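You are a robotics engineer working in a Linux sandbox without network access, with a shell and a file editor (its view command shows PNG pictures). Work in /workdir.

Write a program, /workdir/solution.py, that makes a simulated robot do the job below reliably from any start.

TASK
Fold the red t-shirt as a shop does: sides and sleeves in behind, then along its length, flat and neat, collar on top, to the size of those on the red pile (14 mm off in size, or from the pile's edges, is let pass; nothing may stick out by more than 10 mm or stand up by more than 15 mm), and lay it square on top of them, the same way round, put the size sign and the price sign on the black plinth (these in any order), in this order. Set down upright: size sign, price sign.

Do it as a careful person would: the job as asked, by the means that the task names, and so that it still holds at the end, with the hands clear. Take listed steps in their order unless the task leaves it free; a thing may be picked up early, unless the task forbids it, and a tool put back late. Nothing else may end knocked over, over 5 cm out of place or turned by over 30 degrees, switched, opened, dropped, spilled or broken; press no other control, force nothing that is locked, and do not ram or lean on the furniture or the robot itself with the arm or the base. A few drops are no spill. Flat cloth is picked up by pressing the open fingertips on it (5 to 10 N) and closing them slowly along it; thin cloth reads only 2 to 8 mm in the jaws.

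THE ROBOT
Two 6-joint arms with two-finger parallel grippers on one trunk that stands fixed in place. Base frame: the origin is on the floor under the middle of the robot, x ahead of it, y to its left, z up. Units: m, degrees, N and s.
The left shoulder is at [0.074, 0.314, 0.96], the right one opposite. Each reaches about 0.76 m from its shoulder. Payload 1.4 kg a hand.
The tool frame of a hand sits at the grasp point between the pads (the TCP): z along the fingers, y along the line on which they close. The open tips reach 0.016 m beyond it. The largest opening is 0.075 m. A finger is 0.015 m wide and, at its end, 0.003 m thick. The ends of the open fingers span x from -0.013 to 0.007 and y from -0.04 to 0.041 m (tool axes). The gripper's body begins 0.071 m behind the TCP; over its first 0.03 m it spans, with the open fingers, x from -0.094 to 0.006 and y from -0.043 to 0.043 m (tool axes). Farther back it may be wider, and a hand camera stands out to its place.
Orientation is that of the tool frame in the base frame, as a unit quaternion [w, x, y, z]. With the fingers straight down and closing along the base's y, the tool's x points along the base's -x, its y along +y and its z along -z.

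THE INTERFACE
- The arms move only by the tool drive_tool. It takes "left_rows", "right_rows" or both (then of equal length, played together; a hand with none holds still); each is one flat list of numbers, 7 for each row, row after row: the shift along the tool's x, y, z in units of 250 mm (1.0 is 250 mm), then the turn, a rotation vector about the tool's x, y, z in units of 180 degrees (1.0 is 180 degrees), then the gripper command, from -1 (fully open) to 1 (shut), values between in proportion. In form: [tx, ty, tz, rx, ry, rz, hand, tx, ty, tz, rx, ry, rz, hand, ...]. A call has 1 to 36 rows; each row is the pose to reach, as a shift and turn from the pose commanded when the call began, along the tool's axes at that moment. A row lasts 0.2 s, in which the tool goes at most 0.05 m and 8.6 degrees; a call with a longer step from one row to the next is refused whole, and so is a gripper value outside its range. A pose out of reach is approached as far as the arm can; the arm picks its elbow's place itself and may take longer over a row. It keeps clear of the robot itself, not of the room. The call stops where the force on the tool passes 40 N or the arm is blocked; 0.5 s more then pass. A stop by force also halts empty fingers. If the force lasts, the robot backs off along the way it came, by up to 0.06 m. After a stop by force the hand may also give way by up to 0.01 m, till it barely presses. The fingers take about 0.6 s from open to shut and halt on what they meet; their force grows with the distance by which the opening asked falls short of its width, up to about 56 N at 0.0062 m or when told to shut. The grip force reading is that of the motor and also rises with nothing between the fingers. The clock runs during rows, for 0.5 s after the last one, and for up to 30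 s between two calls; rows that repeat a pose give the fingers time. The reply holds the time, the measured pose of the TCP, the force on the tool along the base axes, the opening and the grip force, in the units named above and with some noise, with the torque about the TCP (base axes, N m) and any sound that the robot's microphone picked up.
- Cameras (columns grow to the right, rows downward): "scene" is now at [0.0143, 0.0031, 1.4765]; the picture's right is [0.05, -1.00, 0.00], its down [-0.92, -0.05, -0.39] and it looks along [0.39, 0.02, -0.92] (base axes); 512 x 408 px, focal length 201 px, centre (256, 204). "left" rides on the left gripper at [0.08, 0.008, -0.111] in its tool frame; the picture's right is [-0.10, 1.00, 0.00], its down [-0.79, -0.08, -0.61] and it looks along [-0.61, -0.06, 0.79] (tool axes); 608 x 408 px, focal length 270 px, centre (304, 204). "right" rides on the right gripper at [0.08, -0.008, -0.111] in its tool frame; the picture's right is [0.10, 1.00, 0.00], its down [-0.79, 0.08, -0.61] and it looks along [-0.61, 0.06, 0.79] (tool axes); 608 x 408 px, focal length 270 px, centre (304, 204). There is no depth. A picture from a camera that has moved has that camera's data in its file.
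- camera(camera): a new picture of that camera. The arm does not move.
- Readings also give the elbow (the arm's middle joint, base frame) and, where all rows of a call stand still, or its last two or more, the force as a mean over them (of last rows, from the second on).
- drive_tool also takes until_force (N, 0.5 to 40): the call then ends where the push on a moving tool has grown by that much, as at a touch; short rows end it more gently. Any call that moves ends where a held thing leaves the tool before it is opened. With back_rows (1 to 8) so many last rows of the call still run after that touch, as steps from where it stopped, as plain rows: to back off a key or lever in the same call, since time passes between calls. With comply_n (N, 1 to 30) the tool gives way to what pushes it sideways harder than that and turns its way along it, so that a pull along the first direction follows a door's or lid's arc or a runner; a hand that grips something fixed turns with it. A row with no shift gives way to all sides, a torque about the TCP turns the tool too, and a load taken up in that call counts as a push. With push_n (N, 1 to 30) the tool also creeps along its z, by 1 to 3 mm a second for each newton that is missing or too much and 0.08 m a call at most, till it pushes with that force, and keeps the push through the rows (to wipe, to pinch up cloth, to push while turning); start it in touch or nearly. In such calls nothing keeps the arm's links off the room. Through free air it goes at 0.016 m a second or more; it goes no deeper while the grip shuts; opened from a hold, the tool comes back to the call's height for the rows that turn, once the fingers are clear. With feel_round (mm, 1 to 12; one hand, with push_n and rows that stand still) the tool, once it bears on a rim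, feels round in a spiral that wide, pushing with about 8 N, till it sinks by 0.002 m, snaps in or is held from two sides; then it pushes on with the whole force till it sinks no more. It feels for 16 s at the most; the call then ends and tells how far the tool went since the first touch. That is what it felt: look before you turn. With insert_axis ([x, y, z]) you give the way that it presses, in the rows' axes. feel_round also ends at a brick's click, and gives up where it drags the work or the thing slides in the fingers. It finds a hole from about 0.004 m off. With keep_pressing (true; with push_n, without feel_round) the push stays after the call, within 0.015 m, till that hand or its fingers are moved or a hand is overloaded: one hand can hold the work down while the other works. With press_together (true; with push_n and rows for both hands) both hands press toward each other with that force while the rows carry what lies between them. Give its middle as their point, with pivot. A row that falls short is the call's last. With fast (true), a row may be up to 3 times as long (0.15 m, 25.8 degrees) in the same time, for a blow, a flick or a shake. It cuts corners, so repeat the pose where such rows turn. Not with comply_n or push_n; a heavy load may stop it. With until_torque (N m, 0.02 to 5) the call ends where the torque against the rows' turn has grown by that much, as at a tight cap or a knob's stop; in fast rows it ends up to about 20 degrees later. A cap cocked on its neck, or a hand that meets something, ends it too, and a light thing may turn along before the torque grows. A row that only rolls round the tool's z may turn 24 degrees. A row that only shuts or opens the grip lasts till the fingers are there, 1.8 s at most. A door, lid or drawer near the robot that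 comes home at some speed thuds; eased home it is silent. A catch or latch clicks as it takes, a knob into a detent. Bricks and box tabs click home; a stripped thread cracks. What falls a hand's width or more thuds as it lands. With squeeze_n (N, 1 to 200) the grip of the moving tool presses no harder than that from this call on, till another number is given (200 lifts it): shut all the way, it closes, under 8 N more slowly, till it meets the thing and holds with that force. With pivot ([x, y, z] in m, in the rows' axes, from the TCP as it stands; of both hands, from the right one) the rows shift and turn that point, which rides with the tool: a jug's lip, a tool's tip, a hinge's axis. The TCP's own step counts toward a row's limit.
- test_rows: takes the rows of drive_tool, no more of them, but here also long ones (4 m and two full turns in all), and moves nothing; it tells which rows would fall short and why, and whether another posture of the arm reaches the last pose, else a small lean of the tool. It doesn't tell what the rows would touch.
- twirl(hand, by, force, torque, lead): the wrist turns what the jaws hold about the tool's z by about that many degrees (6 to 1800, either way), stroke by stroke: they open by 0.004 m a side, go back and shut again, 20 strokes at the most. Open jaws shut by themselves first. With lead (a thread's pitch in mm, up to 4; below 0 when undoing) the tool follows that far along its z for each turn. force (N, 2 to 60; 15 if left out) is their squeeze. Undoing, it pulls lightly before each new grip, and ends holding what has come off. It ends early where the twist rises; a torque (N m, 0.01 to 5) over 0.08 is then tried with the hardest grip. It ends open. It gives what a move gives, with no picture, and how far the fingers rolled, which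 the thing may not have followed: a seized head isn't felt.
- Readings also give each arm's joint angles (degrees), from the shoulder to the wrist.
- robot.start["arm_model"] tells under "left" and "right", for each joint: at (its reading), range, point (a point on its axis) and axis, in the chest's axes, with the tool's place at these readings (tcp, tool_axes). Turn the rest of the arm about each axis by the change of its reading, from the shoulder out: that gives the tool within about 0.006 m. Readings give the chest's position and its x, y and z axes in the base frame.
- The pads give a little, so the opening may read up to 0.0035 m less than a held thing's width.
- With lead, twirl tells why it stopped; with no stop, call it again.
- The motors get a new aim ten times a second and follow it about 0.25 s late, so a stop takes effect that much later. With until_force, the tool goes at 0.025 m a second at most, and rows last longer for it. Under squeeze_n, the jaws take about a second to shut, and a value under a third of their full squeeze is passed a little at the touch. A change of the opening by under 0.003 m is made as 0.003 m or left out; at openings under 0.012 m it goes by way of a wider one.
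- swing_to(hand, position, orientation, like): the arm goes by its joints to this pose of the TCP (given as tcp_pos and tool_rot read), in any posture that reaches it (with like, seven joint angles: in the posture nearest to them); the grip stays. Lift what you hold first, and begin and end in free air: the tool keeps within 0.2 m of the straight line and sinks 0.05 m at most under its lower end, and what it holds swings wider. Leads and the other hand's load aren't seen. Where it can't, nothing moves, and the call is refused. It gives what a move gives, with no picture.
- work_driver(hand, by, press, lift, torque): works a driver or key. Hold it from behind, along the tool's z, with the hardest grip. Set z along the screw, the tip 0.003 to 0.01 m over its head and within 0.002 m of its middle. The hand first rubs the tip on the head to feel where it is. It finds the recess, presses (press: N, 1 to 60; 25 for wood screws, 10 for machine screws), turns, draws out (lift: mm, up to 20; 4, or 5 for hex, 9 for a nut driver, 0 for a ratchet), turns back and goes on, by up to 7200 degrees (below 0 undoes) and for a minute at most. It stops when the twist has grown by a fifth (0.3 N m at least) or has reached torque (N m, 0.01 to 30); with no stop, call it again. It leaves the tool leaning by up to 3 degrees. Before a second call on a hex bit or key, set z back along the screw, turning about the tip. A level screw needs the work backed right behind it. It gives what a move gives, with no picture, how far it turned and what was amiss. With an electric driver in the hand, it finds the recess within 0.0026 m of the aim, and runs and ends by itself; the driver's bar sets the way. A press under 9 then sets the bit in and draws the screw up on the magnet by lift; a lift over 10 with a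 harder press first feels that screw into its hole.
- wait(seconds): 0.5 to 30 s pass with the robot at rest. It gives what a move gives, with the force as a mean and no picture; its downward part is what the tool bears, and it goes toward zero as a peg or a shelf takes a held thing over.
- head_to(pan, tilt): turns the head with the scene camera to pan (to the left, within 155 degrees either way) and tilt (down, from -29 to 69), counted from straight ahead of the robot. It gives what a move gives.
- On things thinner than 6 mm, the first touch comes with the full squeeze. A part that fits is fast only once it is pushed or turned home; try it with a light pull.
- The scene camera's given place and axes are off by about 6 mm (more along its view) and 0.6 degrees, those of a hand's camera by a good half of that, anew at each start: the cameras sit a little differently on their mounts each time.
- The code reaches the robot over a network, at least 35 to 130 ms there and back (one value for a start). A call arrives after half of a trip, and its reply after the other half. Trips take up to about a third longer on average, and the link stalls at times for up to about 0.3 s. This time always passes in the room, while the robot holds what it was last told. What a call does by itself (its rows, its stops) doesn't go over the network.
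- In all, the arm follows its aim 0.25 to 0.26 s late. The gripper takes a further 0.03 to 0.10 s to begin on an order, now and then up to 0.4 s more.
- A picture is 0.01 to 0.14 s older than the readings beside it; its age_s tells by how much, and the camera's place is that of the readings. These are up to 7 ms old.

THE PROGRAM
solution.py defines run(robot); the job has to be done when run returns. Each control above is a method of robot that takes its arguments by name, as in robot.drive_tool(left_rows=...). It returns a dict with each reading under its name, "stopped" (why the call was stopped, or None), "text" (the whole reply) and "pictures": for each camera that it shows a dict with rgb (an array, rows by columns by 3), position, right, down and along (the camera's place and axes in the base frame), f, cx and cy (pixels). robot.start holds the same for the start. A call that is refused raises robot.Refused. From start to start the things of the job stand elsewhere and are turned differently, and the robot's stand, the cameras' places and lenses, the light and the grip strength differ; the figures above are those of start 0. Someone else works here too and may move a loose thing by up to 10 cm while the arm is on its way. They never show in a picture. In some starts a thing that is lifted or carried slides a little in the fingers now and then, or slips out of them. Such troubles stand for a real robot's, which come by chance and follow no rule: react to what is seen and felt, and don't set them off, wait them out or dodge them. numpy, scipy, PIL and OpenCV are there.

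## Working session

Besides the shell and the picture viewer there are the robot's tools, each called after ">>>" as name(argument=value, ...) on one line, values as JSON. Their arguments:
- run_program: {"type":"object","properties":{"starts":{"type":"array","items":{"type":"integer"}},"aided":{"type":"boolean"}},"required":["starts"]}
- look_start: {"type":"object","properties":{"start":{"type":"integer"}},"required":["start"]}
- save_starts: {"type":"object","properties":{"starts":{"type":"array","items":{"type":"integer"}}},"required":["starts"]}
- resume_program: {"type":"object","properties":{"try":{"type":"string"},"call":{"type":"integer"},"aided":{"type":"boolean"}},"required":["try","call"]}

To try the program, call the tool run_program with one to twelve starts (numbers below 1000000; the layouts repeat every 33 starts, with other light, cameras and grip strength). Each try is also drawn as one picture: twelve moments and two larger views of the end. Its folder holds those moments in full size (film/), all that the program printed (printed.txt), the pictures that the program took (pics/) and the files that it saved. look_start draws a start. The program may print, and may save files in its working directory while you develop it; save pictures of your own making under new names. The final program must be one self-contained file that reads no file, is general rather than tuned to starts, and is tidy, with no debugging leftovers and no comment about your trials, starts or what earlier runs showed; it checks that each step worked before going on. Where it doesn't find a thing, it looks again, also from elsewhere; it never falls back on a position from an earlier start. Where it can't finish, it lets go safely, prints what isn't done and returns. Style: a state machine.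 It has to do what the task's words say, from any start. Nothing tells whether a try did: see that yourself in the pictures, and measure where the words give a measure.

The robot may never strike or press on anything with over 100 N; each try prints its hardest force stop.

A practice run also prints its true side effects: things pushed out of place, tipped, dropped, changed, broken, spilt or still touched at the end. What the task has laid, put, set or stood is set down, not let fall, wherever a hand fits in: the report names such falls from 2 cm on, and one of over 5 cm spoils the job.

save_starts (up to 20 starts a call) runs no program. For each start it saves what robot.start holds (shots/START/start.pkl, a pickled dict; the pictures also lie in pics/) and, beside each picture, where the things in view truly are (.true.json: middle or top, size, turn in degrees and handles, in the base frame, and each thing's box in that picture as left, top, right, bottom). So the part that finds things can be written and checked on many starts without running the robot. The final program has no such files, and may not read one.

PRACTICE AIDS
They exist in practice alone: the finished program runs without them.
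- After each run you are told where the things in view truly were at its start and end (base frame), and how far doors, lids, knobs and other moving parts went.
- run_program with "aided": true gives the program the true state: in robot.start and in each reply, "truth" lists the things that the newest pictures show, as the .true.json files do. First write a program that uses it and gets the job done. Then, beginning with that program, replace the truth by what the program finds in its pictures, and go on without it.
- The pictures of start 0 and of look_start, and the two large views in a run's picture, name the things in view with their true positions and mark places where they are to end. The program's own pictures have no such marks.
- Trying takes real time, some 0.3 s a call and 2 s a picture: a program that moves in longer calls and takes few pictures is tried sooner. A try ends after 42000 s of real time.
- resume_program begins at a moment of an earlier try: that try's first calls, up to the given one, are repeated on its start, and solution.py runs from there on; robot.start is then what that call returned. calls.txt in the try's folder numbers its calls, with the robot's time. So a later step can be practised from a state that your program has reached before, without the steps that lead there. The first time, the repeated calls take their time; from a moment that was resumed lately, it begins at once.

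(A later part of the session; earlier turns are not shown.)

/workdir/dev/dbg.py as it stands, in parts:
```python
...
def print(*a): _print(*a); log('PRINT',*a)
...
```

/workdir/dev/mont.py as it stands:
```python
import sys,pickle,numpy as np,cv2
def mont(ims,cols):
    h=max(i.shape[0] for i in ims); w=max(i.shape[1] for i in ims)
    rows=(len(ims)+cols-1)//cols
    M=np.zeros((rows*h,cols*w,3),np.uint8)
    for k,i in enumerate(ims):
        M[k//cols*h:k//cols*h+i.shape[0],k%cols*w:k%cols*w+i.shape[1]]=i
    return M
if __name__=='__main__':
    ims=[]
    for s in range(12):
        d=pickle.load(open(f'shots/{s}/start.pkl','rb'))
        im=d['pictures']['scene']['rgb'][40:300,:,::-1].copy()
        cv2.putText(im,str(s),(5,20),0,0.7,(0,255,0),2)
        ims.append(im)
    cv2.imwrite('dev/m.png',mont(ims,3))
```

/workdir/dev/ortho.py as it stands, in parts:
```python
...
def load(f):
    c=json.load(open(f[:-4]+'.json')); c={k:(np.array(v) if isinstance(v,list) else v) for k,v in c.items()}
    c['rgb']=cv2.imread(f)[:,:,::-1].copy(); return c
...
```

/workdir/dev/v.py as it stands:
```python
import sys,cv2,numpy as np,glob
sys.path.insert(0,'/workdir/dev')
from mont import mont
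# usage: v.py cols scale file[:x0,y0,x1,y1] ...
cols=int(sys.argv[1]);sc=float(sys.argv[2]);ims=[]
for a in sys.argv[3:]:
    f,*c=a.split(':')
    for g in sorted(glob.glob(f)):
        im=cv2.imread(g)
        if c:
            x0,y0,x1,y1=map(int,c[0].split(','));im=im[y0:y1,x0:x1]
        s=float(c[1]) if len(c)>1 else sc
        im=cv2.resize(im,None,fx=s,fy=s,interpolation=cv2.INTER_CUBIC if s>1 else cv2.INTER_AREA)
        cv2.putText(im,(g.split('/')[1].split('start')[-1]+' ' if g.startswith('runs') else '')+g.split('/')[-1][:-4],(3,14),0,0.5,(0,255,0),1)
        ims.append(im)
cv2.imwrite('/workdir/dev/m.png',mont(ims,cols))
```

View /workdir/dev/m.png

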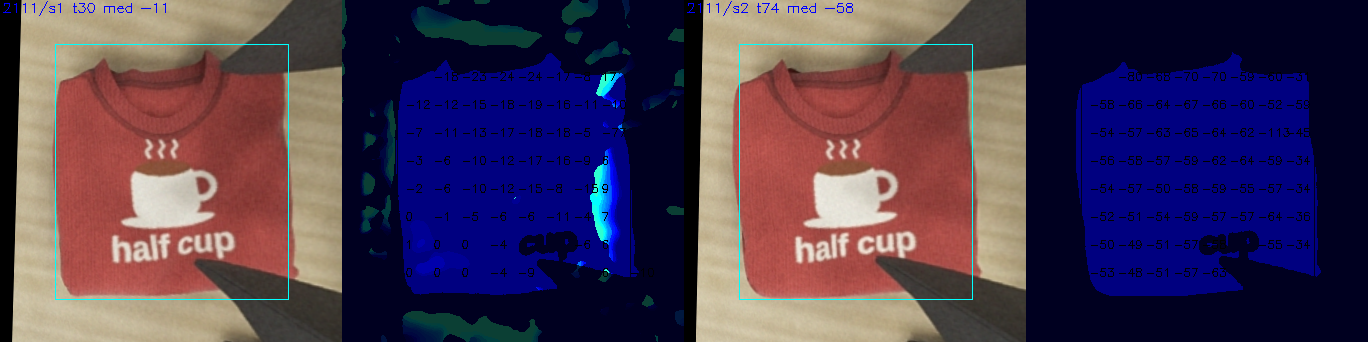

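```bash
cd /workdir; for d in runs/050_*; do echo $d; grep -m1 'PROF turn_round' $d/log.txt | cut -c20-; grep -m1 'PROF fold_length' $d/log.txt | cut -c20-; done; grep -h -m1 "would meet" runs/050_*/log.txt | sed -E 's/ F=.*wall=[0-9]+//' | cut -c1-420; grep -E 'PUSH|NOTOK|TRUE fetch_pile|STATE (stack|return)' runs/050_start2098/log.txt | uniq | cut -c1-200 | awk '/STATE stack/{f=1} f'; python3 -c "
import json,glob
for f in sorted(glob.glob('shots/*/pics/*scene*.true.json'))[:3]:
    j=json.load(open(f)); j=j if isinstance(j,list) else j.get('things',j); print([t for t in j if 'folded' in t['name']])
"
```

```text
runs/050_start2079
   L   58   66   72   75   76   77   77 | R   69   72   74   76   76   77   80 | W  127  138  146  151  153  154  157
   L   53   61   71   75   78   80   79 | R   74   80   79   77   76   76   80 | W  127  141  150  152  154  156  158
runs/050_start2081
   L   68   71   73   76   77   78   76 | R   71   74   76   77   77   76   78 | W  138  146  149  153  154  154  153
   L   66   71   76   76   78   79   76 | R   65   77   78   77   77   77   78 | W  131  148  154  153  155  155  154
runs/050_start2084
   L   68   72   75   77   78   77   75 | R   76   78   79   78   75   77   76 | W  144  150  154  154  152  154  151
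   L   64   71   76   77   78   78   77 | R   59   81   81   79   76   77   76 | W  123  152  156  156  153  155  153
runs/050_start2086
   L   68   73   74   76   77   77   75 | R   73   76   76   78   76   77   77 | W  141  148  150  154  153  154  152
   L   62   70   74   77   78   78   77 | R   79   79   80   79   76   77   77 | W  141  150  154  155  154  155  154
runs/050_start2092
   L   65   70   73   78   78   79   78 | R   75   80   80   78   77   79   78 | W  140  150  154  156  156  158  156
runs/050_start2095
   L   61   67   71   75   76   76   75 | R   74   75   75   76   75   74   75 | W  135  142  146  151  151  150  151
runs/050_start2098
   L   68   73   74   77   77   78   76 | R   75   77   77   78   77   77   78 | W  144  149  151  155  154  155  153
   L   70   74   77   77   78   78   77 | R   77   76   78   77   77   76   78 | W  146  150  155  154  155  154  156
runs/050_start2099
   L   66   71   74   77   78   76   75 | R   75   78   76   78   76   77   76 | W  141  149  150  154  154  153  151
runs/050_start2105
   L   71   73   72   72   70   70   67 | R   69   76   75   75   73   74   73 | W  140  148  147  147  143  143  140
   L   75   72   76   75   72   71   71 | R   70   74   75   73   71   71   71 | W  145  147  150  148  144  143  141
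runs/050_start2111
   L   63   69   72   76   77   77   76 | R   80   80   79   77   75   78   80 | W  144  149  151  153  153  155  155
   L   61   69   75   77   78   79   78 | R   62   81   82   78   76   76   78 | W  123  150  157  154  154  156  156
  #131 t=241.6 l n=15 tip=[403.3  32.9   3.5] d=[6. 7. 7.] z=[ 0.02 -0.   -1.  ]  ['left hand out of reach, approached as far as the arm can: row 15 (row 15: the arm would meet the other arm; short by 0.006 m and 3.0 degrees)', 'right hand out of reach, approached as far as the arm can: row 15 (row 15: the arm would meet the other arm; short by 0.011 m and 5.0 degrees)'] 
  #144 t=271.8 l n=15 tip=[394.7  33.3   6.5] d=[ 8. 21. 10.] z=[ 0.01 -0.01 -1.  ]  ['left hand out of reach, approached as far as the arm can: row 15 (row 15: the arm would meet the other arm; short by 0.007 m and 3.0 degrees)', 'right hand out of reach, approached as far as the arm can: row 15 (row 15: the arm would meet the other arm; short by 0.007 m and 3.0 degrees)', 'stops so far: 1', 'stopped in row 15 (left
  #126 t=223.4 r n=4 tip=[625.6  14.9  94.3] d=[ -1.   0. -23.] z=[ 0.57  0.31 -0.76]  ['right hand out of reach, approached as far as the arm can: row 4 (row 4: the arm would meet the other arm; short by 0.018 m and 1.0 degrees)', 'stops so far: 1'] 
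  #148 t=267.6 l n=15 tip=[398.4  16.5   3.3] d=[3. 4. 6.] z=[ 0.01 -0.   -1.  ]  ['left hand out of reach, approached as far as the arm can: row 15 (row 15: the arm would meet the other arm; short by 0.004 m and 2.0 degrees)'] 
STATE stack call 211 t 442.0 shirt (0.4004 0.0726 3.6) pile (0.5029 -0.1203 -0.3)
STATE return_pile call 227 t 502.0 shirt (0.4011 0.0718 2.0) pile (0.5029 -0.1203 -0.3)
  TRUE fetch_pile shirt [0.512, -0.116, 0.792] top 0.813 own [[0.593, -0.095, 0.788], [0.59, -0.146, 0.791]] neck [0.591, -0.124, 0.786]
  TRUE fetch_pile T [0.509, -0.118, 0.77] -1.0 0
  TRUE fetch_pile B [0.512, -0.117, 0.75] -6.0 0
  PUSH right open 21 z [ 0.46 -0.29 -0.84] (0.5062 -0.1234 1.7) -> (0.5211 -0.2330 13.8) goal (0.5595 -0.4743 -59.7) offset -10
STATE return_pile call 237 t 532.8 shirt (0.4011 0.0718 2.0) pile (0.5211 -0.2330 13.8)
  TRUE fetch_pile shirt [0.521, -0.235, 0.792] top 0.813 own [[0.598, -0.203, 0.788], [0.603, -0.253, 0.79]] neck [0.6, -0.232, 0.786]
  TRUE fetch_pile T [0.518, -0.238, 0.77] 8.0 0
  TRUE fetch_pile B [0.515, -0.237, 0.75] 3.0 0
  PUSH right open 75 z [ 0.1  -0.39 -0.91] (0.5163 -0.2443 10.5) -> (0.5655 -0.3538 17.9) goal (0.5595 -0.4743 -59.7) offset -20
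  #242 t=544.4 r n=16 tip=[ 488.3 -186.7    4.6] d=[-34. 102.   0.] z=[ 0.11 -0.34 -0.93] F=[0.4, 2.0, 1.7] w=74.5 gf=0.1 wall=2065  ['stops so far: 1, the hardest at 40 N', 'stopped in row 7 (right h
STATE return_pile call 248 t 556.7 shirt (0.4011 0.0718 2.0) pile (0.5163 -0.2443 10.5)
  TRUE fetch_pile shirt [0.543, -0.269, 0.792] top 0.813 own [[0.616, -0.23, 0.788], [0.626, -0.279, 0.79]] neck [0.622, -0.258, 0.786]
  TRUE fetch_pile T [0.54, -0.271, 0.77] 13.0 0
  TRUE fetch_pile B [0.533, -0.269, 0.75] 9.0 0
  PUSH right open 75 z [ 0.11 -0.39 -0.91] (0.5373 -0.2720 13.0) -> (0.5612 -0.3483 21.8) goal (0.5595 -0.4743 -59.7) offset -10
STATE return_pile call 255 t 578.2 shirt (0.4011 0.0718 2.0) pile (0.5612 -0.3483 21.8)
  TRUE fetch_pile shirt [0.566, -0.357, 0.792] top 0.813 own [[0.621, -0.295, 0.788], [0.648, -0.337, 0.79]] neck [0.637, -0.319, 0.786]
  TRUE fetch_pile T [0.565, -0.361, 0.77] 34.0 0
  TRUE fetch_pile B [0.564, -0.362, 0.75] 30.0 0
  PUSH right open 17 z [ 0.51  0.3  -0.81] (0.5594 -0.3556 31.2) -> (0.5483 -0.3277 32.6) goal (0.5595 -0.4743 -59.7) offset -10
STATE return_pile call 262 t 592.2 shirt (0.4011 0.0718 2.0) pile (0.5483 -0.3277 32.6)
  TRUE fetch_pile shirt [0.55, -0.321, 0.792] top 0.813 own [[0.604, -0.258, 0.788], [0.632, -0.3, 0.79]] neck [0.62, -0.282, 0.786]
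  TRUE fetch_pile T [0.549, -0.325, 0.77] 35.0 0
  TRUE fetch_pile B [0.548, -0.326, 0.75] 31.0 0
  PUSH right open 13 z [ 0.6   0.52 -0.61] (0.5430 -0.3185 32.6) -> (0.5595 -0.4743 -59.7) goal (0.5595 -0.4743 -59.7) offset 28
STATE return_pile call 269 t 615.6 shirt (0.4011 0.0718 2.0) pile (0.5595 -0.4743 -59.7)
[{'name': 'folded red t-shirt', 'centre': [0.573, -0.278, 0.77], 'size': [0.163, 0.178, 0.02], 'yaw': -105.0, 'tilt': 0, 'foot_top_z': [0.76, 0.78], 'box': [309, 150, 343, 173]}, {'name': 'folded red t-shirt', 'centre': [0.57, -0.282, 0.75], 'size': [0.163, 0.178, 0.02], 'yaw': -108.0, 'tilt': 0, 'foot_top_z': [0.738, 0.762], 'box': [306, 150, 338, 176]}]
[{'name': 'folded red t-shirt', 'centre': [0.488, -0.425, 0.77], 'size': [0.163, 0.178, 0.02], 'yaw': -94.0, 'tilt': 0, 'foot_top_z': [0.76, 0.78], 'box': [320, 165, 368, 202]}, {'name': 'folded red t-shirt', 'centre': [0.484, -0.426, 0.75], 'size': [0.163, 0.178, 0.02], 'yaw': -97.0, 'tilt': 0, 'foot_top_z': [0.738, 0.762], 'box': [318, 172, 364, 206]}]
[{'name': 'folded red t-shirt', 'centre': [0.563, -0.399, 0.77], 'size': [0.163, 0.178, 0.02], 'yaw': -111.0, 'tilt': 0, 'foot_top_z': [0.76, 0.78], 'box': [325, 176, 367, 205]}, {'name': 'folded red t-shirt', 'centre': [0.561, -0.4, 0.75], 'size': [0.163, 0.178, 0.02], 'yaw': -114.0, 'tilt': 0, 'foot_top_z': [0.738, 0.762], 'box': [322, 175, 361, 209]}]
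```

```bash
cd /workdir; grep -E 'STATE (clear_room|line_up|fetch_pile)|PUSH|TRUE (line_up|fetch_pile) [TB]' runs/050_start2098/log.txt | uniq | head -30 | cut -c1-170; for d in runs/050_* runs/049_* runs/046_*; do echo -n "$d "; grep -m1 'STATE clear_room' $d/log.txt | sed 's/.*pile//' | tr '\n' ' '; python3 - <<E
import json,glob
n=int('$d'.split('start')[-1])%33
f=glob.glob('shots/%d/pics/*scene*.true.json'%n)[0]; j=json.load(open(f)); j=j if isinstance(j,list) else j.get('things',j); print([(t['centre'][:2],t['yaw']+90) for t in j if 'folded' in t['name']])
E
done; python3 dev/v.py 4 3 'runs/050_start2098/v*_fetch_pile_s.png:230,110,400,250' 'runs/050_start2098/v*_survey_s.png:230,110,400,250'
```

```text
STATE clear_room call 44 t 68.3 shirt (0.3905 -0.1074 4.1) pile (0.5541 -0.4733 -59.6)
STATE clear_room call 57 t 95.9 shirt (0.3905 -0.1074 4.1) pile (0.5541 -0.4733 -59.6)
STATE clear_room call 73 t 129.5 shirt (0.3905 -0.1074 4.1) pile (0.5541 -0.4733 -59.6)
STATE line_up call 165 t 340.8 shirt (0.5139 -0.0024 -10.9) pile (0.5541 -0.4733 -59.6)
  TRUE line_up T [0.568, -0.46, 0.77] -56.0 0
  TRUE line_up B [0.561, -0.46, 0.75] -59.0 0
STATE line_up call 173 t 361.5 shirt (0.4000 0.0700 0.0) pile (0.5541 -0.4733 -59.6)
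  TRUE line_up T [0.568, -0.46, 0.77] -56.0 0
  TRUE line_up B [0.561, -0.46, 0.75] -59.0 0
STATE fetch_pile call 175 t 361.5 shirt (0.4004 0.0726 3.6) pile (0.5539 -0.4732 -59.7)
  TRUE fetch_pile T [0.568, -0.46, 0.77] -56.0 0
  TRUE fetch_pile B [0.561, -0.46, 0.75] -59.0 0
  PUSH right open 16 z [ 0.32 -0.56 -0.76] (0.5543 -0.4734 -59.4) -> (0.5270 -0.4859 -31.4) goal (0.4833 -0.1200 4.0) offset -60
  TRUE fetch_pile T [0.558, -0.494, 0.77] -33.0 0
  TRUE fetch_pile B [0.553, -0.493, 0.75] -37.0 0
STATE fetch_pile call 182 t 380.4 shirt (0.4004 0.0726 3.6) pile (0.5270 -0.4859 -31.4)
  TRUE fetch_pile T [0.558, -0.494, 0.77] -33.0 0
  TRUE fetch_pile B [0.553, -0.493, 0.75] -37.0 0
  PUSH right open 14 z [ 0.61 -0.32 -0.72] (0.5499 -0.5031 -34.3) -> (0.5795 -0.4627 1.9) goal (0.4833 -0.1200 4.0) offset 40
  TRUE fetch_pile T [0.583, -0.452, 0.77] 2.0 0
  TRUE fetch_pile B [0.58, -0.452, 0.75] -2.0 0
STATE fetch_pile call 189 t 395.7 shirt (0.4004 0.0726 3.6) pile (0.5795 -0.4627 1.9)
  TRUE fetch_pile T [0.583, -0.452, 0.77] 2.0 0
  TRUE fetch_pile B [0.58, -0.452, 0.75] -2.0 0
  PUSH right open 17 z [ 0.58  0.12 -0.8 ] (0.5759 -0.4565 0.9) -> (0.5624 -0.3467 13.1) goal (0.4833 -0.1200 4.0) offset 10
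  TRUE fetch_pile T [0.566, -0.34, 0.77] 14.0 0
  TRUE fetch_pile B [0.555, -0.338, 0.75] 11.0 0
STATE fetch_pile call 196 t 410.5 shirt (0.4004 0.0726 3.6) pile (0.5624 -0.3467 13.1)
  TRUE fetch_pile T [0.566, -0.34, 0.77] 14.0 0
  TRUE fetch_pile B [0.555, -0.338, 0.75] 11.0 0
runs/050_start2079  (0.5733 -0.2771 -14.4) [([0.573, -0.278], -15.0), ([0.57, -0.282], -18.0)]
runs/050_start2081  (0.5213 -0.3364 -7.4) [([0.518, -0.334], -7.0), ([0.515, -0.337], -9.0)]
runs/050_start2084  (0.5809 -0.2972 -0.0) [([0.58, -0.304], 0.0), ([0.576, -0.302], -3.0)]
runs/050_start2086  (0.5838 -0.3680 -10.3) []
runs/050_start2092  (0.6341 -0.3939 3.4) []
runs/050_start2095  (0.5919 -0.4145 -36.0) []
runs/050_start2098  (0.5541 -0.4733 -59.6) [([0.568, -0.46], 34.0), ([0.561, -0.46], 31.0)]
runs/050_start2099  (0.6730 -0.4553 -0.8) []
runs/050_start2105  (0.4440 -0.4658 -32.7) [([0.442, -0.471], -33.0), ([0.44, -0.465], -36.0)]
runs/050_start2111  (0.5034 -0.2352 11.7) [([0.501, -0.23], 13.0), ([0.498, -0.222], 10.0)]
runs/049_start2013  (0.5645 -0.2768 -14.4) [([0.573, -0.278], -15.0), ([0.57, -0.282], -18.0)]
runs/049_start2020  (0.5725 -0.3675 -11.0) []
runs/049_start2026  (0.6286 -0.3899 3.9) []
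runs/049_start2029  (0.5906 -0.4095 -35.6) []
runs/049_start2032  (0.5492 -0.4645 34.1) [([0.568, -0.46], 34.0), ([0.561, -0.46], 31.0)]
runs/049_start2033  (0.6659 -0.4558 -0.8) []
runs/049_start2039  (0.4406 -0.4624 -32.4) [([0.442, -0.471], -33.0), ([0.44, -0.465], -36.0)]
runs/049_start2045  (0.5023 -0.2366 12.0) [([0.501, -0.23], 13.0), ([0.498, -0.222], 10.0)]
runs/049_start2047  (0.4815 -0.4260 -3.6) [([0.488, -0.425], -4.0), ([0.484, -0.426], -7.0)]
runs/049_start2048  (0.5161 -0.3361 -6.9) [([0.518, -0.334], -7.0), ([0.515, -0.337], -9.0)]
runs/049_start2051  (0.5746 -0.2995 -0.2) [([0.58, -0.304], 0.0), ([0.576, -0.302], -3.0)]
runs/049_start2056  (0.5710 -0.3953 -21.6) [([0.563, -0.399], -21.0), ([0.561, -0.4], -24.0)]
runs/046_start2013  (0.5658 -0.2757 -13.9) [([0.573, -0.278], -15.0), ([0.57, -0.282], -18.0)]
runs/046_start2017  (0.5704 -0.2705 9.3) [([0.58, -0.283], 9.0), ([0.578, -0.275], 7.0)]
runs/046_start2021  (0.5515 -0.5273 -19.0) [([0.567, -0.526], -20.0)]
runs/046_start2024  (0.5672 -0.2774 3.7) [([0.57, -0.276], 4.0), ([0.569, -0.272], 1.0)]
runs/046_start2025  (0.4508 -0.3183 7.6) [([0.466, -0.319], 8.0), ([0.464, -0.312], 5.0)]
runs/046_start2026  (0.6289 -0.3899 3.6) []
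runs/046_start2031  (0.5122 -0.4474 18.6) []
runs/046_start2032  (0.5494 -0.4650 33.9) [([0.568, -0.46], 34.0), ([0.561, -0.46], 31.0)]
runs/046_start2036  (0.4452 -0.4731 -28.1) []
runs/046_start2039  (0.4400 -0.4624 -32.6) [([0.442, -0.471], -33.0), ([0.44, -0.465], -36.0)]
runs/046_start2040  (0.5186 -0.2792 -17.3) [([0.523, -0.278], -17.0), ([0.52, -0.282], -19.0)]
runs/046_start2045  (0.5017 -0.2357 12.0) [([0.501, -0.23], 13.0), ([0.498, -0.222], 10.0)]
```

View /workdir/dev/m.png

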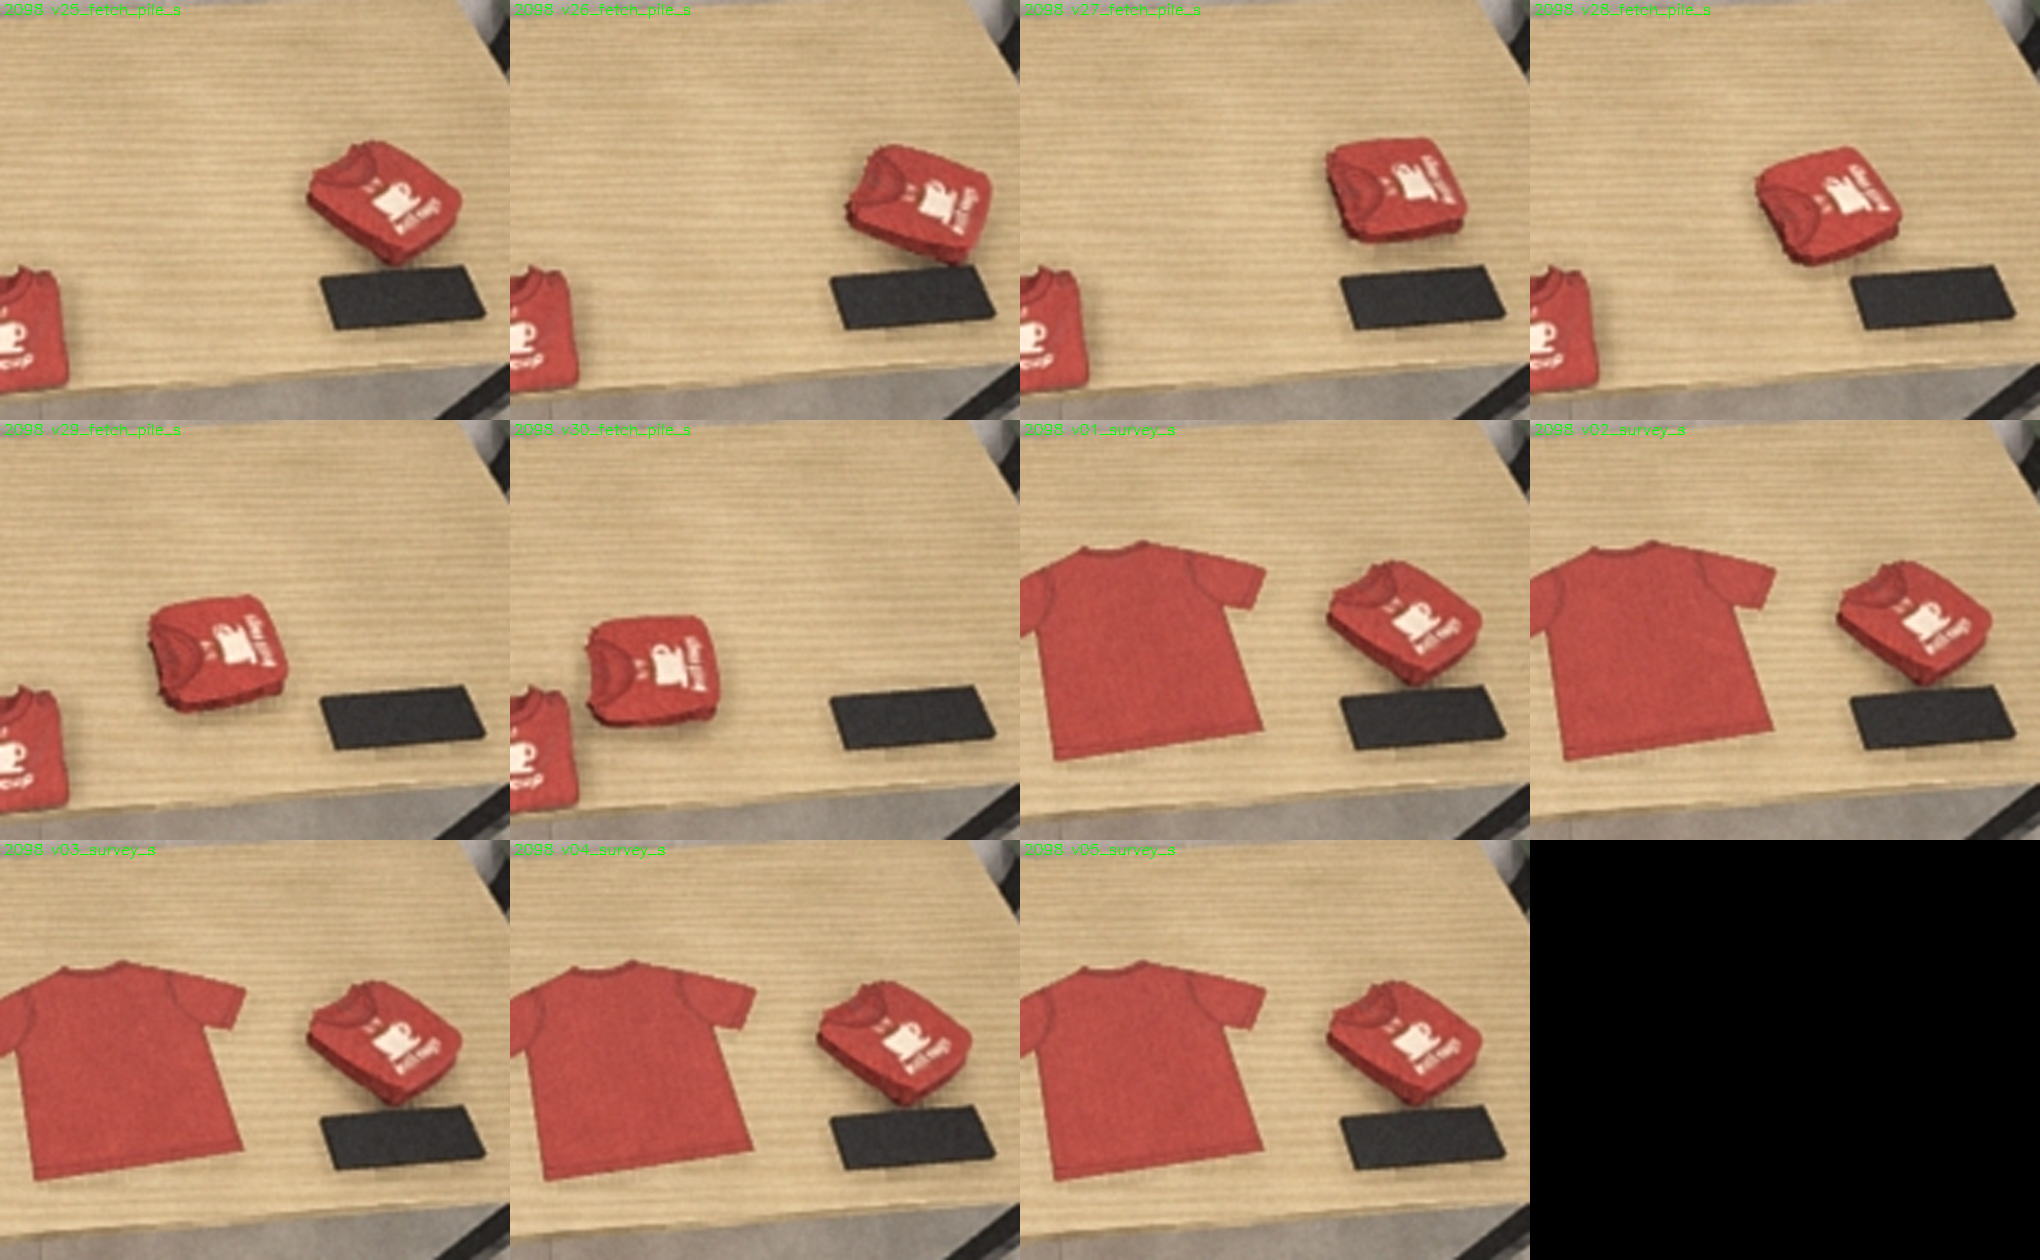

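```bash
cd /workdir; grep -E '^  #(23[0-9]|24[0-4]|25[0-3]) ' runs/050_start2098/log.txt | sed -E 's/ gf=.*wall=[0-9]+//' | cut -c1-420; for s in 2081 2084 2086 2105 2111; do echo == $s; grep -E 'PUSH|TRUE (fetch_pile|return_pile) [B]|STATE stack' runs/050_start$s/log.txt | sed -E 's/TRUE [a-z_]+ //; s/ goal.*offset/ off/; s/call.*//' | uniq | cut -c1-130; done
```

```text
  #230 t=511.4 r n=19 tip=[ 179.4 -562.5  236.8] d=[ 0. -2.  1.] z=[-0.03  0.   -1.  ] F=[2.4, -5.8, 1.8] w=75.1   
  #232 t=517.9 r n=27 tip=[491.8 -17.6  69.9] d=[-1. -0. -0.] z=[ 0.46 -0.29 -0.84] F=[4.2, 4.3, 0.4] w=21.6   
  #233 t=519.4 r n=4 tip=[492.3 -18.7  14.2] d=[-1. -1.  1.] z=[ 0.46 -0.29 -0.84] F=[1.5, 2.6, 0.1] w=21.6   
  #234 t=520.2 r n=1 tip=[493.1 -17.3   9.7] d=[-1. -1.  1.] z=[ 0.46 -0.29 -0.84] F=[-5.0, -5.2, 3.3] w=21.6   
  #235 t=524.2 r n=17 tip=[ 495.6 -149.6    9.3] d=[3. 8. 1.] z=[ 0.52 -0.15 -0.84] F=[1.1, 5.9, 0.6] w=21.6   
  #236 t=526.0 r n=6 tip=[ 484.7 -132.5   68.7] d=[-1. -0. -1.] z=[ 0.51 -0.18 -0.84] F=[-1.4, -1.7, -2.2] w=21.6   
  #237 t=532.8 r n=29 tip=[ 179.4 -559.4  234.7] d=[ 0.  1. -1.] z=[-0.03  0.01 -1.  ] F=[-1.3, 2.2, -3.0] w=21.6   
  #239 t=540.2 r n=29 tip=[ 477.6 -143.6   67.5] d=[0. 2. 2.] z=[ 0.1  -0.4  -0.91] F=[-0.4, -0.2, 2.1] w=74.5   
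  #240 t=541.6 r n=4 tip=[ 478.8 -143.6   10. ] d=[1. 2. 2.] z=[ 0.1  -0.4  -0.91] F=[-1.2, -0.8, 2.4] w=74.5   
  #241 t=542.5 r n=1 tip=[ 476.6 -146.1    5.5] d=[0. 1. 2.] z=[ 0.1  -0.39 -0.91] F=[5.2, 5.1, 1.0] w=74.2   
  #242 t=544.4 r n=16 tip=[ 488.3 -186.7    4.6] d=[-34. 102.   0.] z=[ 0.11 -0.34 -0.93] F=[0.4, 2.0, 1.7] w=74.5  ['stops so far: 1, the hardest at 40 N', 'stopped in row 7 (right hand): the force on the tool passed its limit at 40 N (the readings are from after the stop); the commanded pose is now the measured one'] NOTOK
  #243 t=545.7 r n=3 tip=[ 488.3 -186.7    4.6] d=[0. 0. 0.] z=[ 0.11 -0.34 -0.93] F=[0.5, 1.4, 2.5] w=74.5 {'squeeze_n': 200} ['stops so far: 1, the hardest at 40 N'] 
  #244 t=547.1 r n=4 tip=[ 487.6 -187.7  115.8] d=[-1. -1. -4.] z=[ 0.1  -0.34 -0.93] F=[1.4, 0.6, -2.5] w=74.5  ['stops so far: 1, the hardest at 40 N'] 
  #250 t=563.7 r n=29 tip=[ 502.8 -172.    62.6] d=[-1. -0. -2.] z=[ 0.11 -0.39 -0.91] F=[7.6, 5.4, -2.1] w=74.5  ['stops so far: 1, the hardest at 40 N'] 
  #251 t=565.2 r n=4 tip=[ 503.5 -172.9    7.6] d=[-0. -1. -0.] z=[ 0.11 -0.39 -0.92] F=[0.1, 0.2, 1.7] w=74.5  ['stops so far: 1, the hardest at 40 N'] 
  #252 t=566.0 r n=1 tip=[ 503.9 -172.1    4.9] d=[-0. -2. -0.] z=[ 0.11 -0.39 -0.91] F=[-5.5, -3.4, 1.9] w=74.5  ['stops so far: 1, the hardest at 40 N'] 
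  #253 t=569.2 r n=13 tip=[ 522.2 -280.1    4.4] d=[-1. -1. -1.] z=[ 0.17 -0.38 -0.91] F=[3.1, 2.3, 1.2] w=74.2  ['stops so far: 1, the hardest at 40 N'] 
== 2081
  B [0.515, -0.337, 0.75] -99.0 0
  PUSH right open 73 z [ 0.08  0.11 -0.99] (0.5213 -0.3365 -7.4) -> (0.5051 -0.2272 -1.7) off 24
  B [0.515, -0.227, 0.75] -89.0 0
  PUSH right open 71 z [ 0.06  0.13 -0.99] (0.5198 -0.2308 3.8) -> (0.4780 -0.1200 4.0) off 25
  B [0.494, -0.114, 0.75] -81.0 0
STATE stack 
  B [0.494, -0.114, 0.75] -81.0 0
  PUSH right open 29 z [ 0.39 -0.33 -0.86] (0.4988 -0.1248 11.7) -> (0.5189 -0.2297 2.1) off 3
  B [0.517, -0.225, 0.75] -89.0 0
  PUSH right open 48 z [ 0.22 -0.39 -0.89] (0.5205 -0.2329 3.8) -> (0.5213 -0.3364 -7.5) off 7
  B [0.519, -0.337, 0.75] -98.0 0
== 2084
  B [0.576, -0.302, 0.75] -93.0 0
  PUSH right open 36 z [ 0.28  0.12 -0.95] (0.5806 -0.2972 -0.1) -> (0.5645 -0.2083 2.0) off 15
  B [0.571, -0.215, 0.75] -90.0 0
  PUSH right open 48 z [ 0.2   0.14 -0.97] (0.5742 -0.2098 3.7) -> (0.5453 -0.1200 4.0) off 21
  B [0.561, -0.123, 0.75] -85.0 0
STATE stack 
  B [0.561, -0.123, 0.75] -85.0 0
  PUSH right open 19 z [ 0.56 -0.29 -0.77] (0.5502 -0.1214 11.9) -> (0.5701 -0.2085 6.0) off 1
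  B [0.583, -0.209, 0.75] -88.0 0
  PUSH right open 21 z [ 0.47 -0.36 -0.81] (0.5754 -0.2033 5.2) -> (0.5808 -0.2972 0.0) off 4
  B [0.591, -0.308, 0.75] -98.0 0
== 2086
  B [0.58, -0.375, 0.75] -103.0 0
  PUSH right open 25 z [ 0.42  0.04 -0.91] (0.5838 -0.3681 -10.6) -> (0.5864 -0.2871 7.0) off 20
  B [0.589, -0.289, 0.75] -82.0 0
  PUSH right open 25 z [ 0.37  0.19 -0.91] (0.5914 -0.2936 11.4) -> (0.5600 -0.2077 7.7) off 11
  B [0.579, -0.209, 0.75] -85.0 0
  PUSH right open 25 z [ 0.37  0.21 -0.91] (0.5794 -0.2093 7.2) -> (0.5544 -0.1660 12.6) off 40
  B [0.558, -0.164, 0.75] -80.0 0
  PUSH right open 48 z [ 0.18  0.16 -0.97] (0.5587 -0.1651 13.0) -> (0.5342 -0.1200 4.0) off 13
  B [0.547, -0.124, 0.75] -86.0 0
STATE stack 
  B [0.547, -0.124, 0.75] -86.0 0
  PUSH right open 21 z [ 0.47 -0.26 -0.84] (0.5300 -0.1181 4.9) -> (0.5490 -0.1959 22.6) off -20
  B [0.568, -0.186, 0.75] -55.0 0
== 2105
  B [0.44, -0.465, 0.75] -126.0 0
  PUSH right open 48 z [ 0.24  0.   -0.97] (0.4439 -0.4657 -32.8) -> (0.4759 -0.3924 5.8) off 30
  B [0.469, -0.396, 0.75] -88.0 0
  PUSH right open 75 z [-0.01  0.12 -0.99] (0.4703 -0.3933 6.4) -> (0.4557 -0.2568 5.2) off -0
  B [0.459, -0.258, 0.75] -82.0 0
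  PUSH right open 75 z [-0.02  0.12 -0.99] (0.4603 -0.2576 10.1) -> (0.4439 -0.1200 4.0) off -4
  B [0.446, -0.122, 0.75] -84.0 0
STATE stack 
  B [0.446, -0.122, 0.75] -84.0 0
  PUSH right open 75 z [ 0.17 -0.37 -0.91] (0.4492 -0.1278 15.2) -> (0.4794 -0.2395 -0.8) off 1
  B [0.48, -0.264, 0.75] -92.0 0
  PUSH right open 75 z [ 0.11 -0.4  -0.91] (0.4825 -0.2596 7.6) -> (0.4816 -0.3661 -12.6) off 14
  B [0.486, -0.396, 0.75] -103.0 0
  PUSH right open 29 z [ 0.29 -0.34 -0.89] (0.4864 -0.3852 -1.0) -> (0.4906 -0.4149 -22.7) off 40
  B [0.48, -0.437, 0.75] -126.0 0
  PUSH right open 21 z [ 0.13 -0.58 -0.81] (0.4813 -0.4369 -28.6) -> (0.4423 -0.4682 -34.0) off 40
  B [0.44, -0.481, 0.75] -138.0 0
== 2111
  B [0.498, -0.222, 0.75] -80.0 0
  PUSH right open 75 z [-0.02  0.12 -0.99] (0.5035 -0.2348 12.2) -> (0.4807 -0.1200 4.0) off -2
  B [0.483, -0.112, 0.75] -83.0 0
STATE stack 
  B [0.483, -0.112, 0.75] -83.0 0
  PUSH right open 29 z [ 0.37 -0.26 -0.89] (0.4882 -0.1174 7.4) -> (0.5037 -0.2348 12.3) off -0
  B [0.507, -0.235, 0.75] -80.0 0
```

```bash
cd /workdir; awk '/STATE fold_hem_corner/{f=1} /STATE turn_round/{f=0} f' runs/050_start2105/log.txt | sed -E 's/ wall=[0-9]+//; s/z=\[[^]]*\] //' | grep -vE 'n=(2[3-9]|3[0-9]) |pic' | cut -c1-150; python3 dev/v.py 5 2 'runs/050_start2105/v*_fold_[hs]*_s.png:140,150,330,340' 'runs/050_start2105/v*_turn_round_s.png:140,150,330,340' 'runs/050_start2079/v*_fold_[hs]*_s.png:140,130,330,320' 'runs/050_start2079/v*_turn_round_s.png:140,130,330,320' 'runs/050_start2111/v*_fold_[hs]*_s.png:130,150,320,340' 'runs/050_start2111/v*_turn_round_s.png:130,150,320,340'
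```

```text
STATE fold_hem_corner call 85 t 154.7 shirt (0.2458 0.0108 -9.4) pile (0.4440 -0.4658 -32.7)
  found (0.2459 0.0106 -9.4)
  PROF fold_hem_corner L  125  130  132  134  nan  nan  129 | R   87  135  127  130  nan  nan  129 | W  212  265  260  263  nan  nan  259
  #87 t=159.6 l n=17 tip=[289.4 128.9  50.5] d=[ 2. -0.  0.] F=[-0.5, 0.2, 1.7] w=30.0 gf=0.0   
  #88 t=160.9 l n=3 tip=[288.7 129.3   8.8] d=[1. 0. 1.] F=[-0.6, 0.2, 2.1] w=30.0 gf=0.0   
  #89 t=161.9 l n=2 tip=[288.1 129.    0.4] d=[ 0. -0.  1.] F=[-1.1, 0.9, 6.8] w=30.0 gf=0.0   
  #90 t=162.8 l n=1 tip=[287.9 129.   -0.1] d=[ 0. -0.  4.] F=[-1.0, 1.5, 10.5] w=30.0 gf=0.1   
  #91 t=164.7 l n=6 tip=[284.8 118.3   0.1] d=[-1.  4.  4.] F=[-0.3, 3.1, 10.1] w=1.9 gf=32.7   
  #92 t=166.9 l n=8 tip=[272.9  52.3  17.9] d=[-1.  2.  1.] F=[-1.0, 2.0, 1.9] w=1.9 gf=31.9   
  #93 t=167.8 l n=1 tip=[273.1  51.4  12.7] d=[-1.  1.  1.] F=[-0.4, 1.5, 0.5] w=30.0 gf=0.2   
  #94 t=168.9 l n=2 tip=[271.   36.5  11.9] d=[-0.  1. -0.] F=[-2.5, 2.8, 1.3] w=30.0 gf=0.1   
  #95 t=169.9 l n=2 tip=[268.4  21.7  12.7] d=[-0.  1. -1.] F=[-1.2, 2.9, 0.5] w=30.0 gf=0.1   
  #96 t=171.2 l n=3 tip=[266.8  21.9  81.3] d=[-2.  1. -2.] F=[0.7, 0.5, -2.3] w=30.0 gf=0.0   
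  #97 t=176.2 l n=21 tip=[179.6 574.3 229.7] d=[ 0.  1. -1.] F=[-0.8, -0.1, -2.1] w=30.0 gf=0.0   
  TRUE fold_hem_corner shirt [0.419, -0.025, 0.743] top 0.764 own [[0.229, -0.132, 0.742], [0.256, 0.062, 0.757]] neck [0.58, -0.04, 0.742]
STATE fold_side call 97 t 176.2 shirt (0.2459 0.0106 -9.4) pile (0.4440 -0.4658 -32.7)
  found (0.2412 0.0079 -6.8)
  PROF fold_side      L   87   95  103  113  nan  153  106 | R  134  134  133  135  nan  nan  127 | W  221  229  236  249  nan  nan  233
  sleeve swing 8.9
  #99 t=180.9 l n=18 tip=[489.7 157.6  52. ] d=[ 0. -0.  2.] F=[3.5, -2.0, 0.2] w=30.0 gf=0.1   
  #100 t=182.2 l n=3 tip=[489.6 157.8   9.2] d=[0. 0. 1.] F=[-9.6, 1.2, 1.7] w=30.0 gf=0.1   
  #101 t=183.2 l n=2 tip=[489.7 157.4   1.4] d=[ 0. -0.  2.] F=[-0.6, 0.7, 1.0] w=30.0 gf=0.2   
  #102 t=184.1 l n=1 tip=[489.4 157.2  -1.3] d=[ 0. -0.  3.] F=[-0.1, -0.7, 3.8] w=30.0 gf=0.0   
  #103 t=185.0 l n=1 tip=[489.3 157.6  -2.4] d=[-0.  0.  5.] F=[-2.1, 0.3, 6.3] w=30.0 gf=0.1   
  #104 t=186.8 l n=6 tip=[492.8 146.8  -2.5] d=[-5.  2.  5.] F=[-9.1, 3.5, 6.3] w=3.4 gf=50.4   
  #105 t=191.3 l n=19 tip=[495.8 -28.   18.4] d=[-0.  1.  1.] F=[-10.9, 8.2, 2.1] w=3.4 gf=49.9   
  #106 t=192.7 l n=1 tip=[496.  -28.5  12.8] d=[-0.  1.  1.] F=[-3.9, 3.5, 0.5] w=30.4 gf=0.2   
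  #107 t=193.9 l n=3 tip=[480.7 -48.8  12.7] d=[-0.  0.  1.] F=[-4.3, 2.4, 0.7] w=30.4 gf=0.2   
  #108 t=195.3 l n=3 tip=[466.2 -68.7  13.3] d=[1. 0. 1.] F=[5.7, -4.6, 0.3] w=30.4 gf=0.1   
  #109 t=196.6 l n=3 tip=[464.8 -69.   79.1] d=[-1. -0. -3.] F=[-8.3, 8.4, -0.2] w=30.4 gf=0.1   
  TRUE fold_side shirt [0.416, -0.044, 0.745] top 0.775 own [[0.229, -0.132, 0.742], [0.259, 0.041, 0.753]] neck [0.576, -0.034, 0.742]
STATE fold_hem_corner call 110 t 202.6 shirt (0.2412 0.0079 -6.8) pile (0.4440 -0.4658 -32.7)
  found (0.2414 0.0087 -8.0)
  PROF fold_hem_corner L   77   78   76   75   75   75   78 | R  135  134  133  133  nan  nan  123 | W  212  212  209  208  nan  nan  200
  #112 t=207.0 r n=17 tip=[ 246.8 -116.5   50.7] d=[1. 0. 1.] F=[-3.7, -3.5, 0.4] w=30.0 gf=0.0   
  #113 t=208.3 r n=3 tip=[ 245.5 -115.8    9. ] d=[-1.  1.  1.] F=[-0.2, -1.0, 1.6] w=30.0 gf=0.0   
  #114 t=209.3 r n=2 tip=[ 245.7 -116.2    3.2] d=[-0.  1.  4.] F=[-0.7, -0.7, 10.2] w=30.0 gf=0.1   
  #115 t=211.2 r n=6 tip=[ 245.5 -105.5    3.2] d=[-2. -3.  4.] F=[-0.6, -4.1, 9.6] w=3.4 gf=31.5   
  #116 t=213.7 r n=9 tip=[257.3 -25.1  18.9] d=[0. 0. 2.] F=[-2.1, -2.7, 0.6] w=3.4 gf=31.8   
  #117 t=214.5 r n=1 tip=[258.4 -24.7  13. ] d=[2. 1. 2.] F=[-1.7, -1.5, 1.3] w=30.4 gf=0.1   
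  #118 t=215.6 r n=2 tip=[260.4  -9.8  12.4] d=[1. 1. 1.] F=[-2.0, -2.7, 0.8] w=30.4 gf=0.1   
  #119 t=216.6 r n=2 tip=[262.3   4.5  13.3] d=[1. 0. 2.] F=[-2.5, -4.6, 1.6] w=30.4 gf=0.1   
  #120 t=217.9 r n=3 tip=[263.2   3.7  81.9] d=[ 2. -1.  1.] F=[0.8, 0.7, -2.6] w=30.4 gf=0.1   
  #121 t=222.8 r n=21 tip=[ 191.2 -570.6  233.6] d=[1. 0. 0.] F=[-2.6, 5.0, -3.7] w=30.4 gf=0.2   
  TRUE fold_hem_corner shirt [0.413, -0.036, 0.746] top 0.775 own [[0.255, -0.008, 0.754], [0.255, 0.039, 0.753]] neck [0.575, -0.037, 0.742]
STATE fold_side call 121 t 222.8 shirt (0.2414 0.0087 -8.0) pile (0.4440 -0.4658 -32.7)
  found (0.2374 0.0069 -7.8)
  PROF fold_side      L   78   79   78   77   76   76   77 | R   66   70   73  109  nan  146   99 | W  144  149  151  185  nan  223  176
  sleeve swing 12.7
  #123 t=227.0 r n=16 tip=[ 436.1 -184.3   49.8] d=[ 2.  4. -0.] F=[-1.3, 0.3, 1.8] w=30.4 gf=0.2   
  #124 t=228.3 r n=3 tip=[ 436.8 -185.2   10. ] d=[2. 3. 2.] F=[-1.8, 0.3, 1.6] w=30.4 gf=0.0   
  #125 t=229.3 r n=2 tip=[ 435.8 -186.2    1.4] d=[1. 2. 2.] F=[0.5, 0.9, 4.4] w=30.4 gf=0.2   
  #126 t=230.2 r n=1 tip=[ 435.8 -186.3    0.7] d=[1. 2. 4.] F=[0.3, 0.6, 7.2] w=30.4 gf=0.2   
  #127 t=232.0 r n=6 tip=[ 440.8 -178.8    1. ] d=[-5. -0.  5.] F=[0.3, -1.7, 5.4] w=3.0 gf=50.0   
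  #128 t=236.6 r n=19 tip=[495.1 -11.   18.1] d=[1. 1. 1.] F=[-9.2, -6.0, 0.9] w=2.7 gf=50.3   
  #129 t=238.0 r n=1 tip=[495.9 -11.4  16.7] d=[1. 0. 2.] F=[-0.5, -0.2, 0.5] w=29.6 gf=0.1   
  #130 t=239.2 r n=3 tip=[485.9  12.2  16. ] d=[1. 1. 2.] F=[-5.1, -4.4, -0.4] w=29.6 gf=0.0   
  #131 t=240.5 r n=3 tip=[476.2  34.1  15.9] d=[ 1. -0.  2.] F=[-4.7, -4.3, 1.0] w=29.6 gf=0.0   
  #132 t=241.8 r n=3 tip=[474.2  33.1  83.8] d=[-1. -1. -1.] F=[1.4, 1.3, -1.8] w=29.6 gf=0.1   
  TRUE fold_side shirt [0.416, -0.019, 0.747] top 0.775 own [[0.258, -0.005, 0.754], [0.255, 0.039, 0.753]] neck [0.572, -0.044, 0.742]
```

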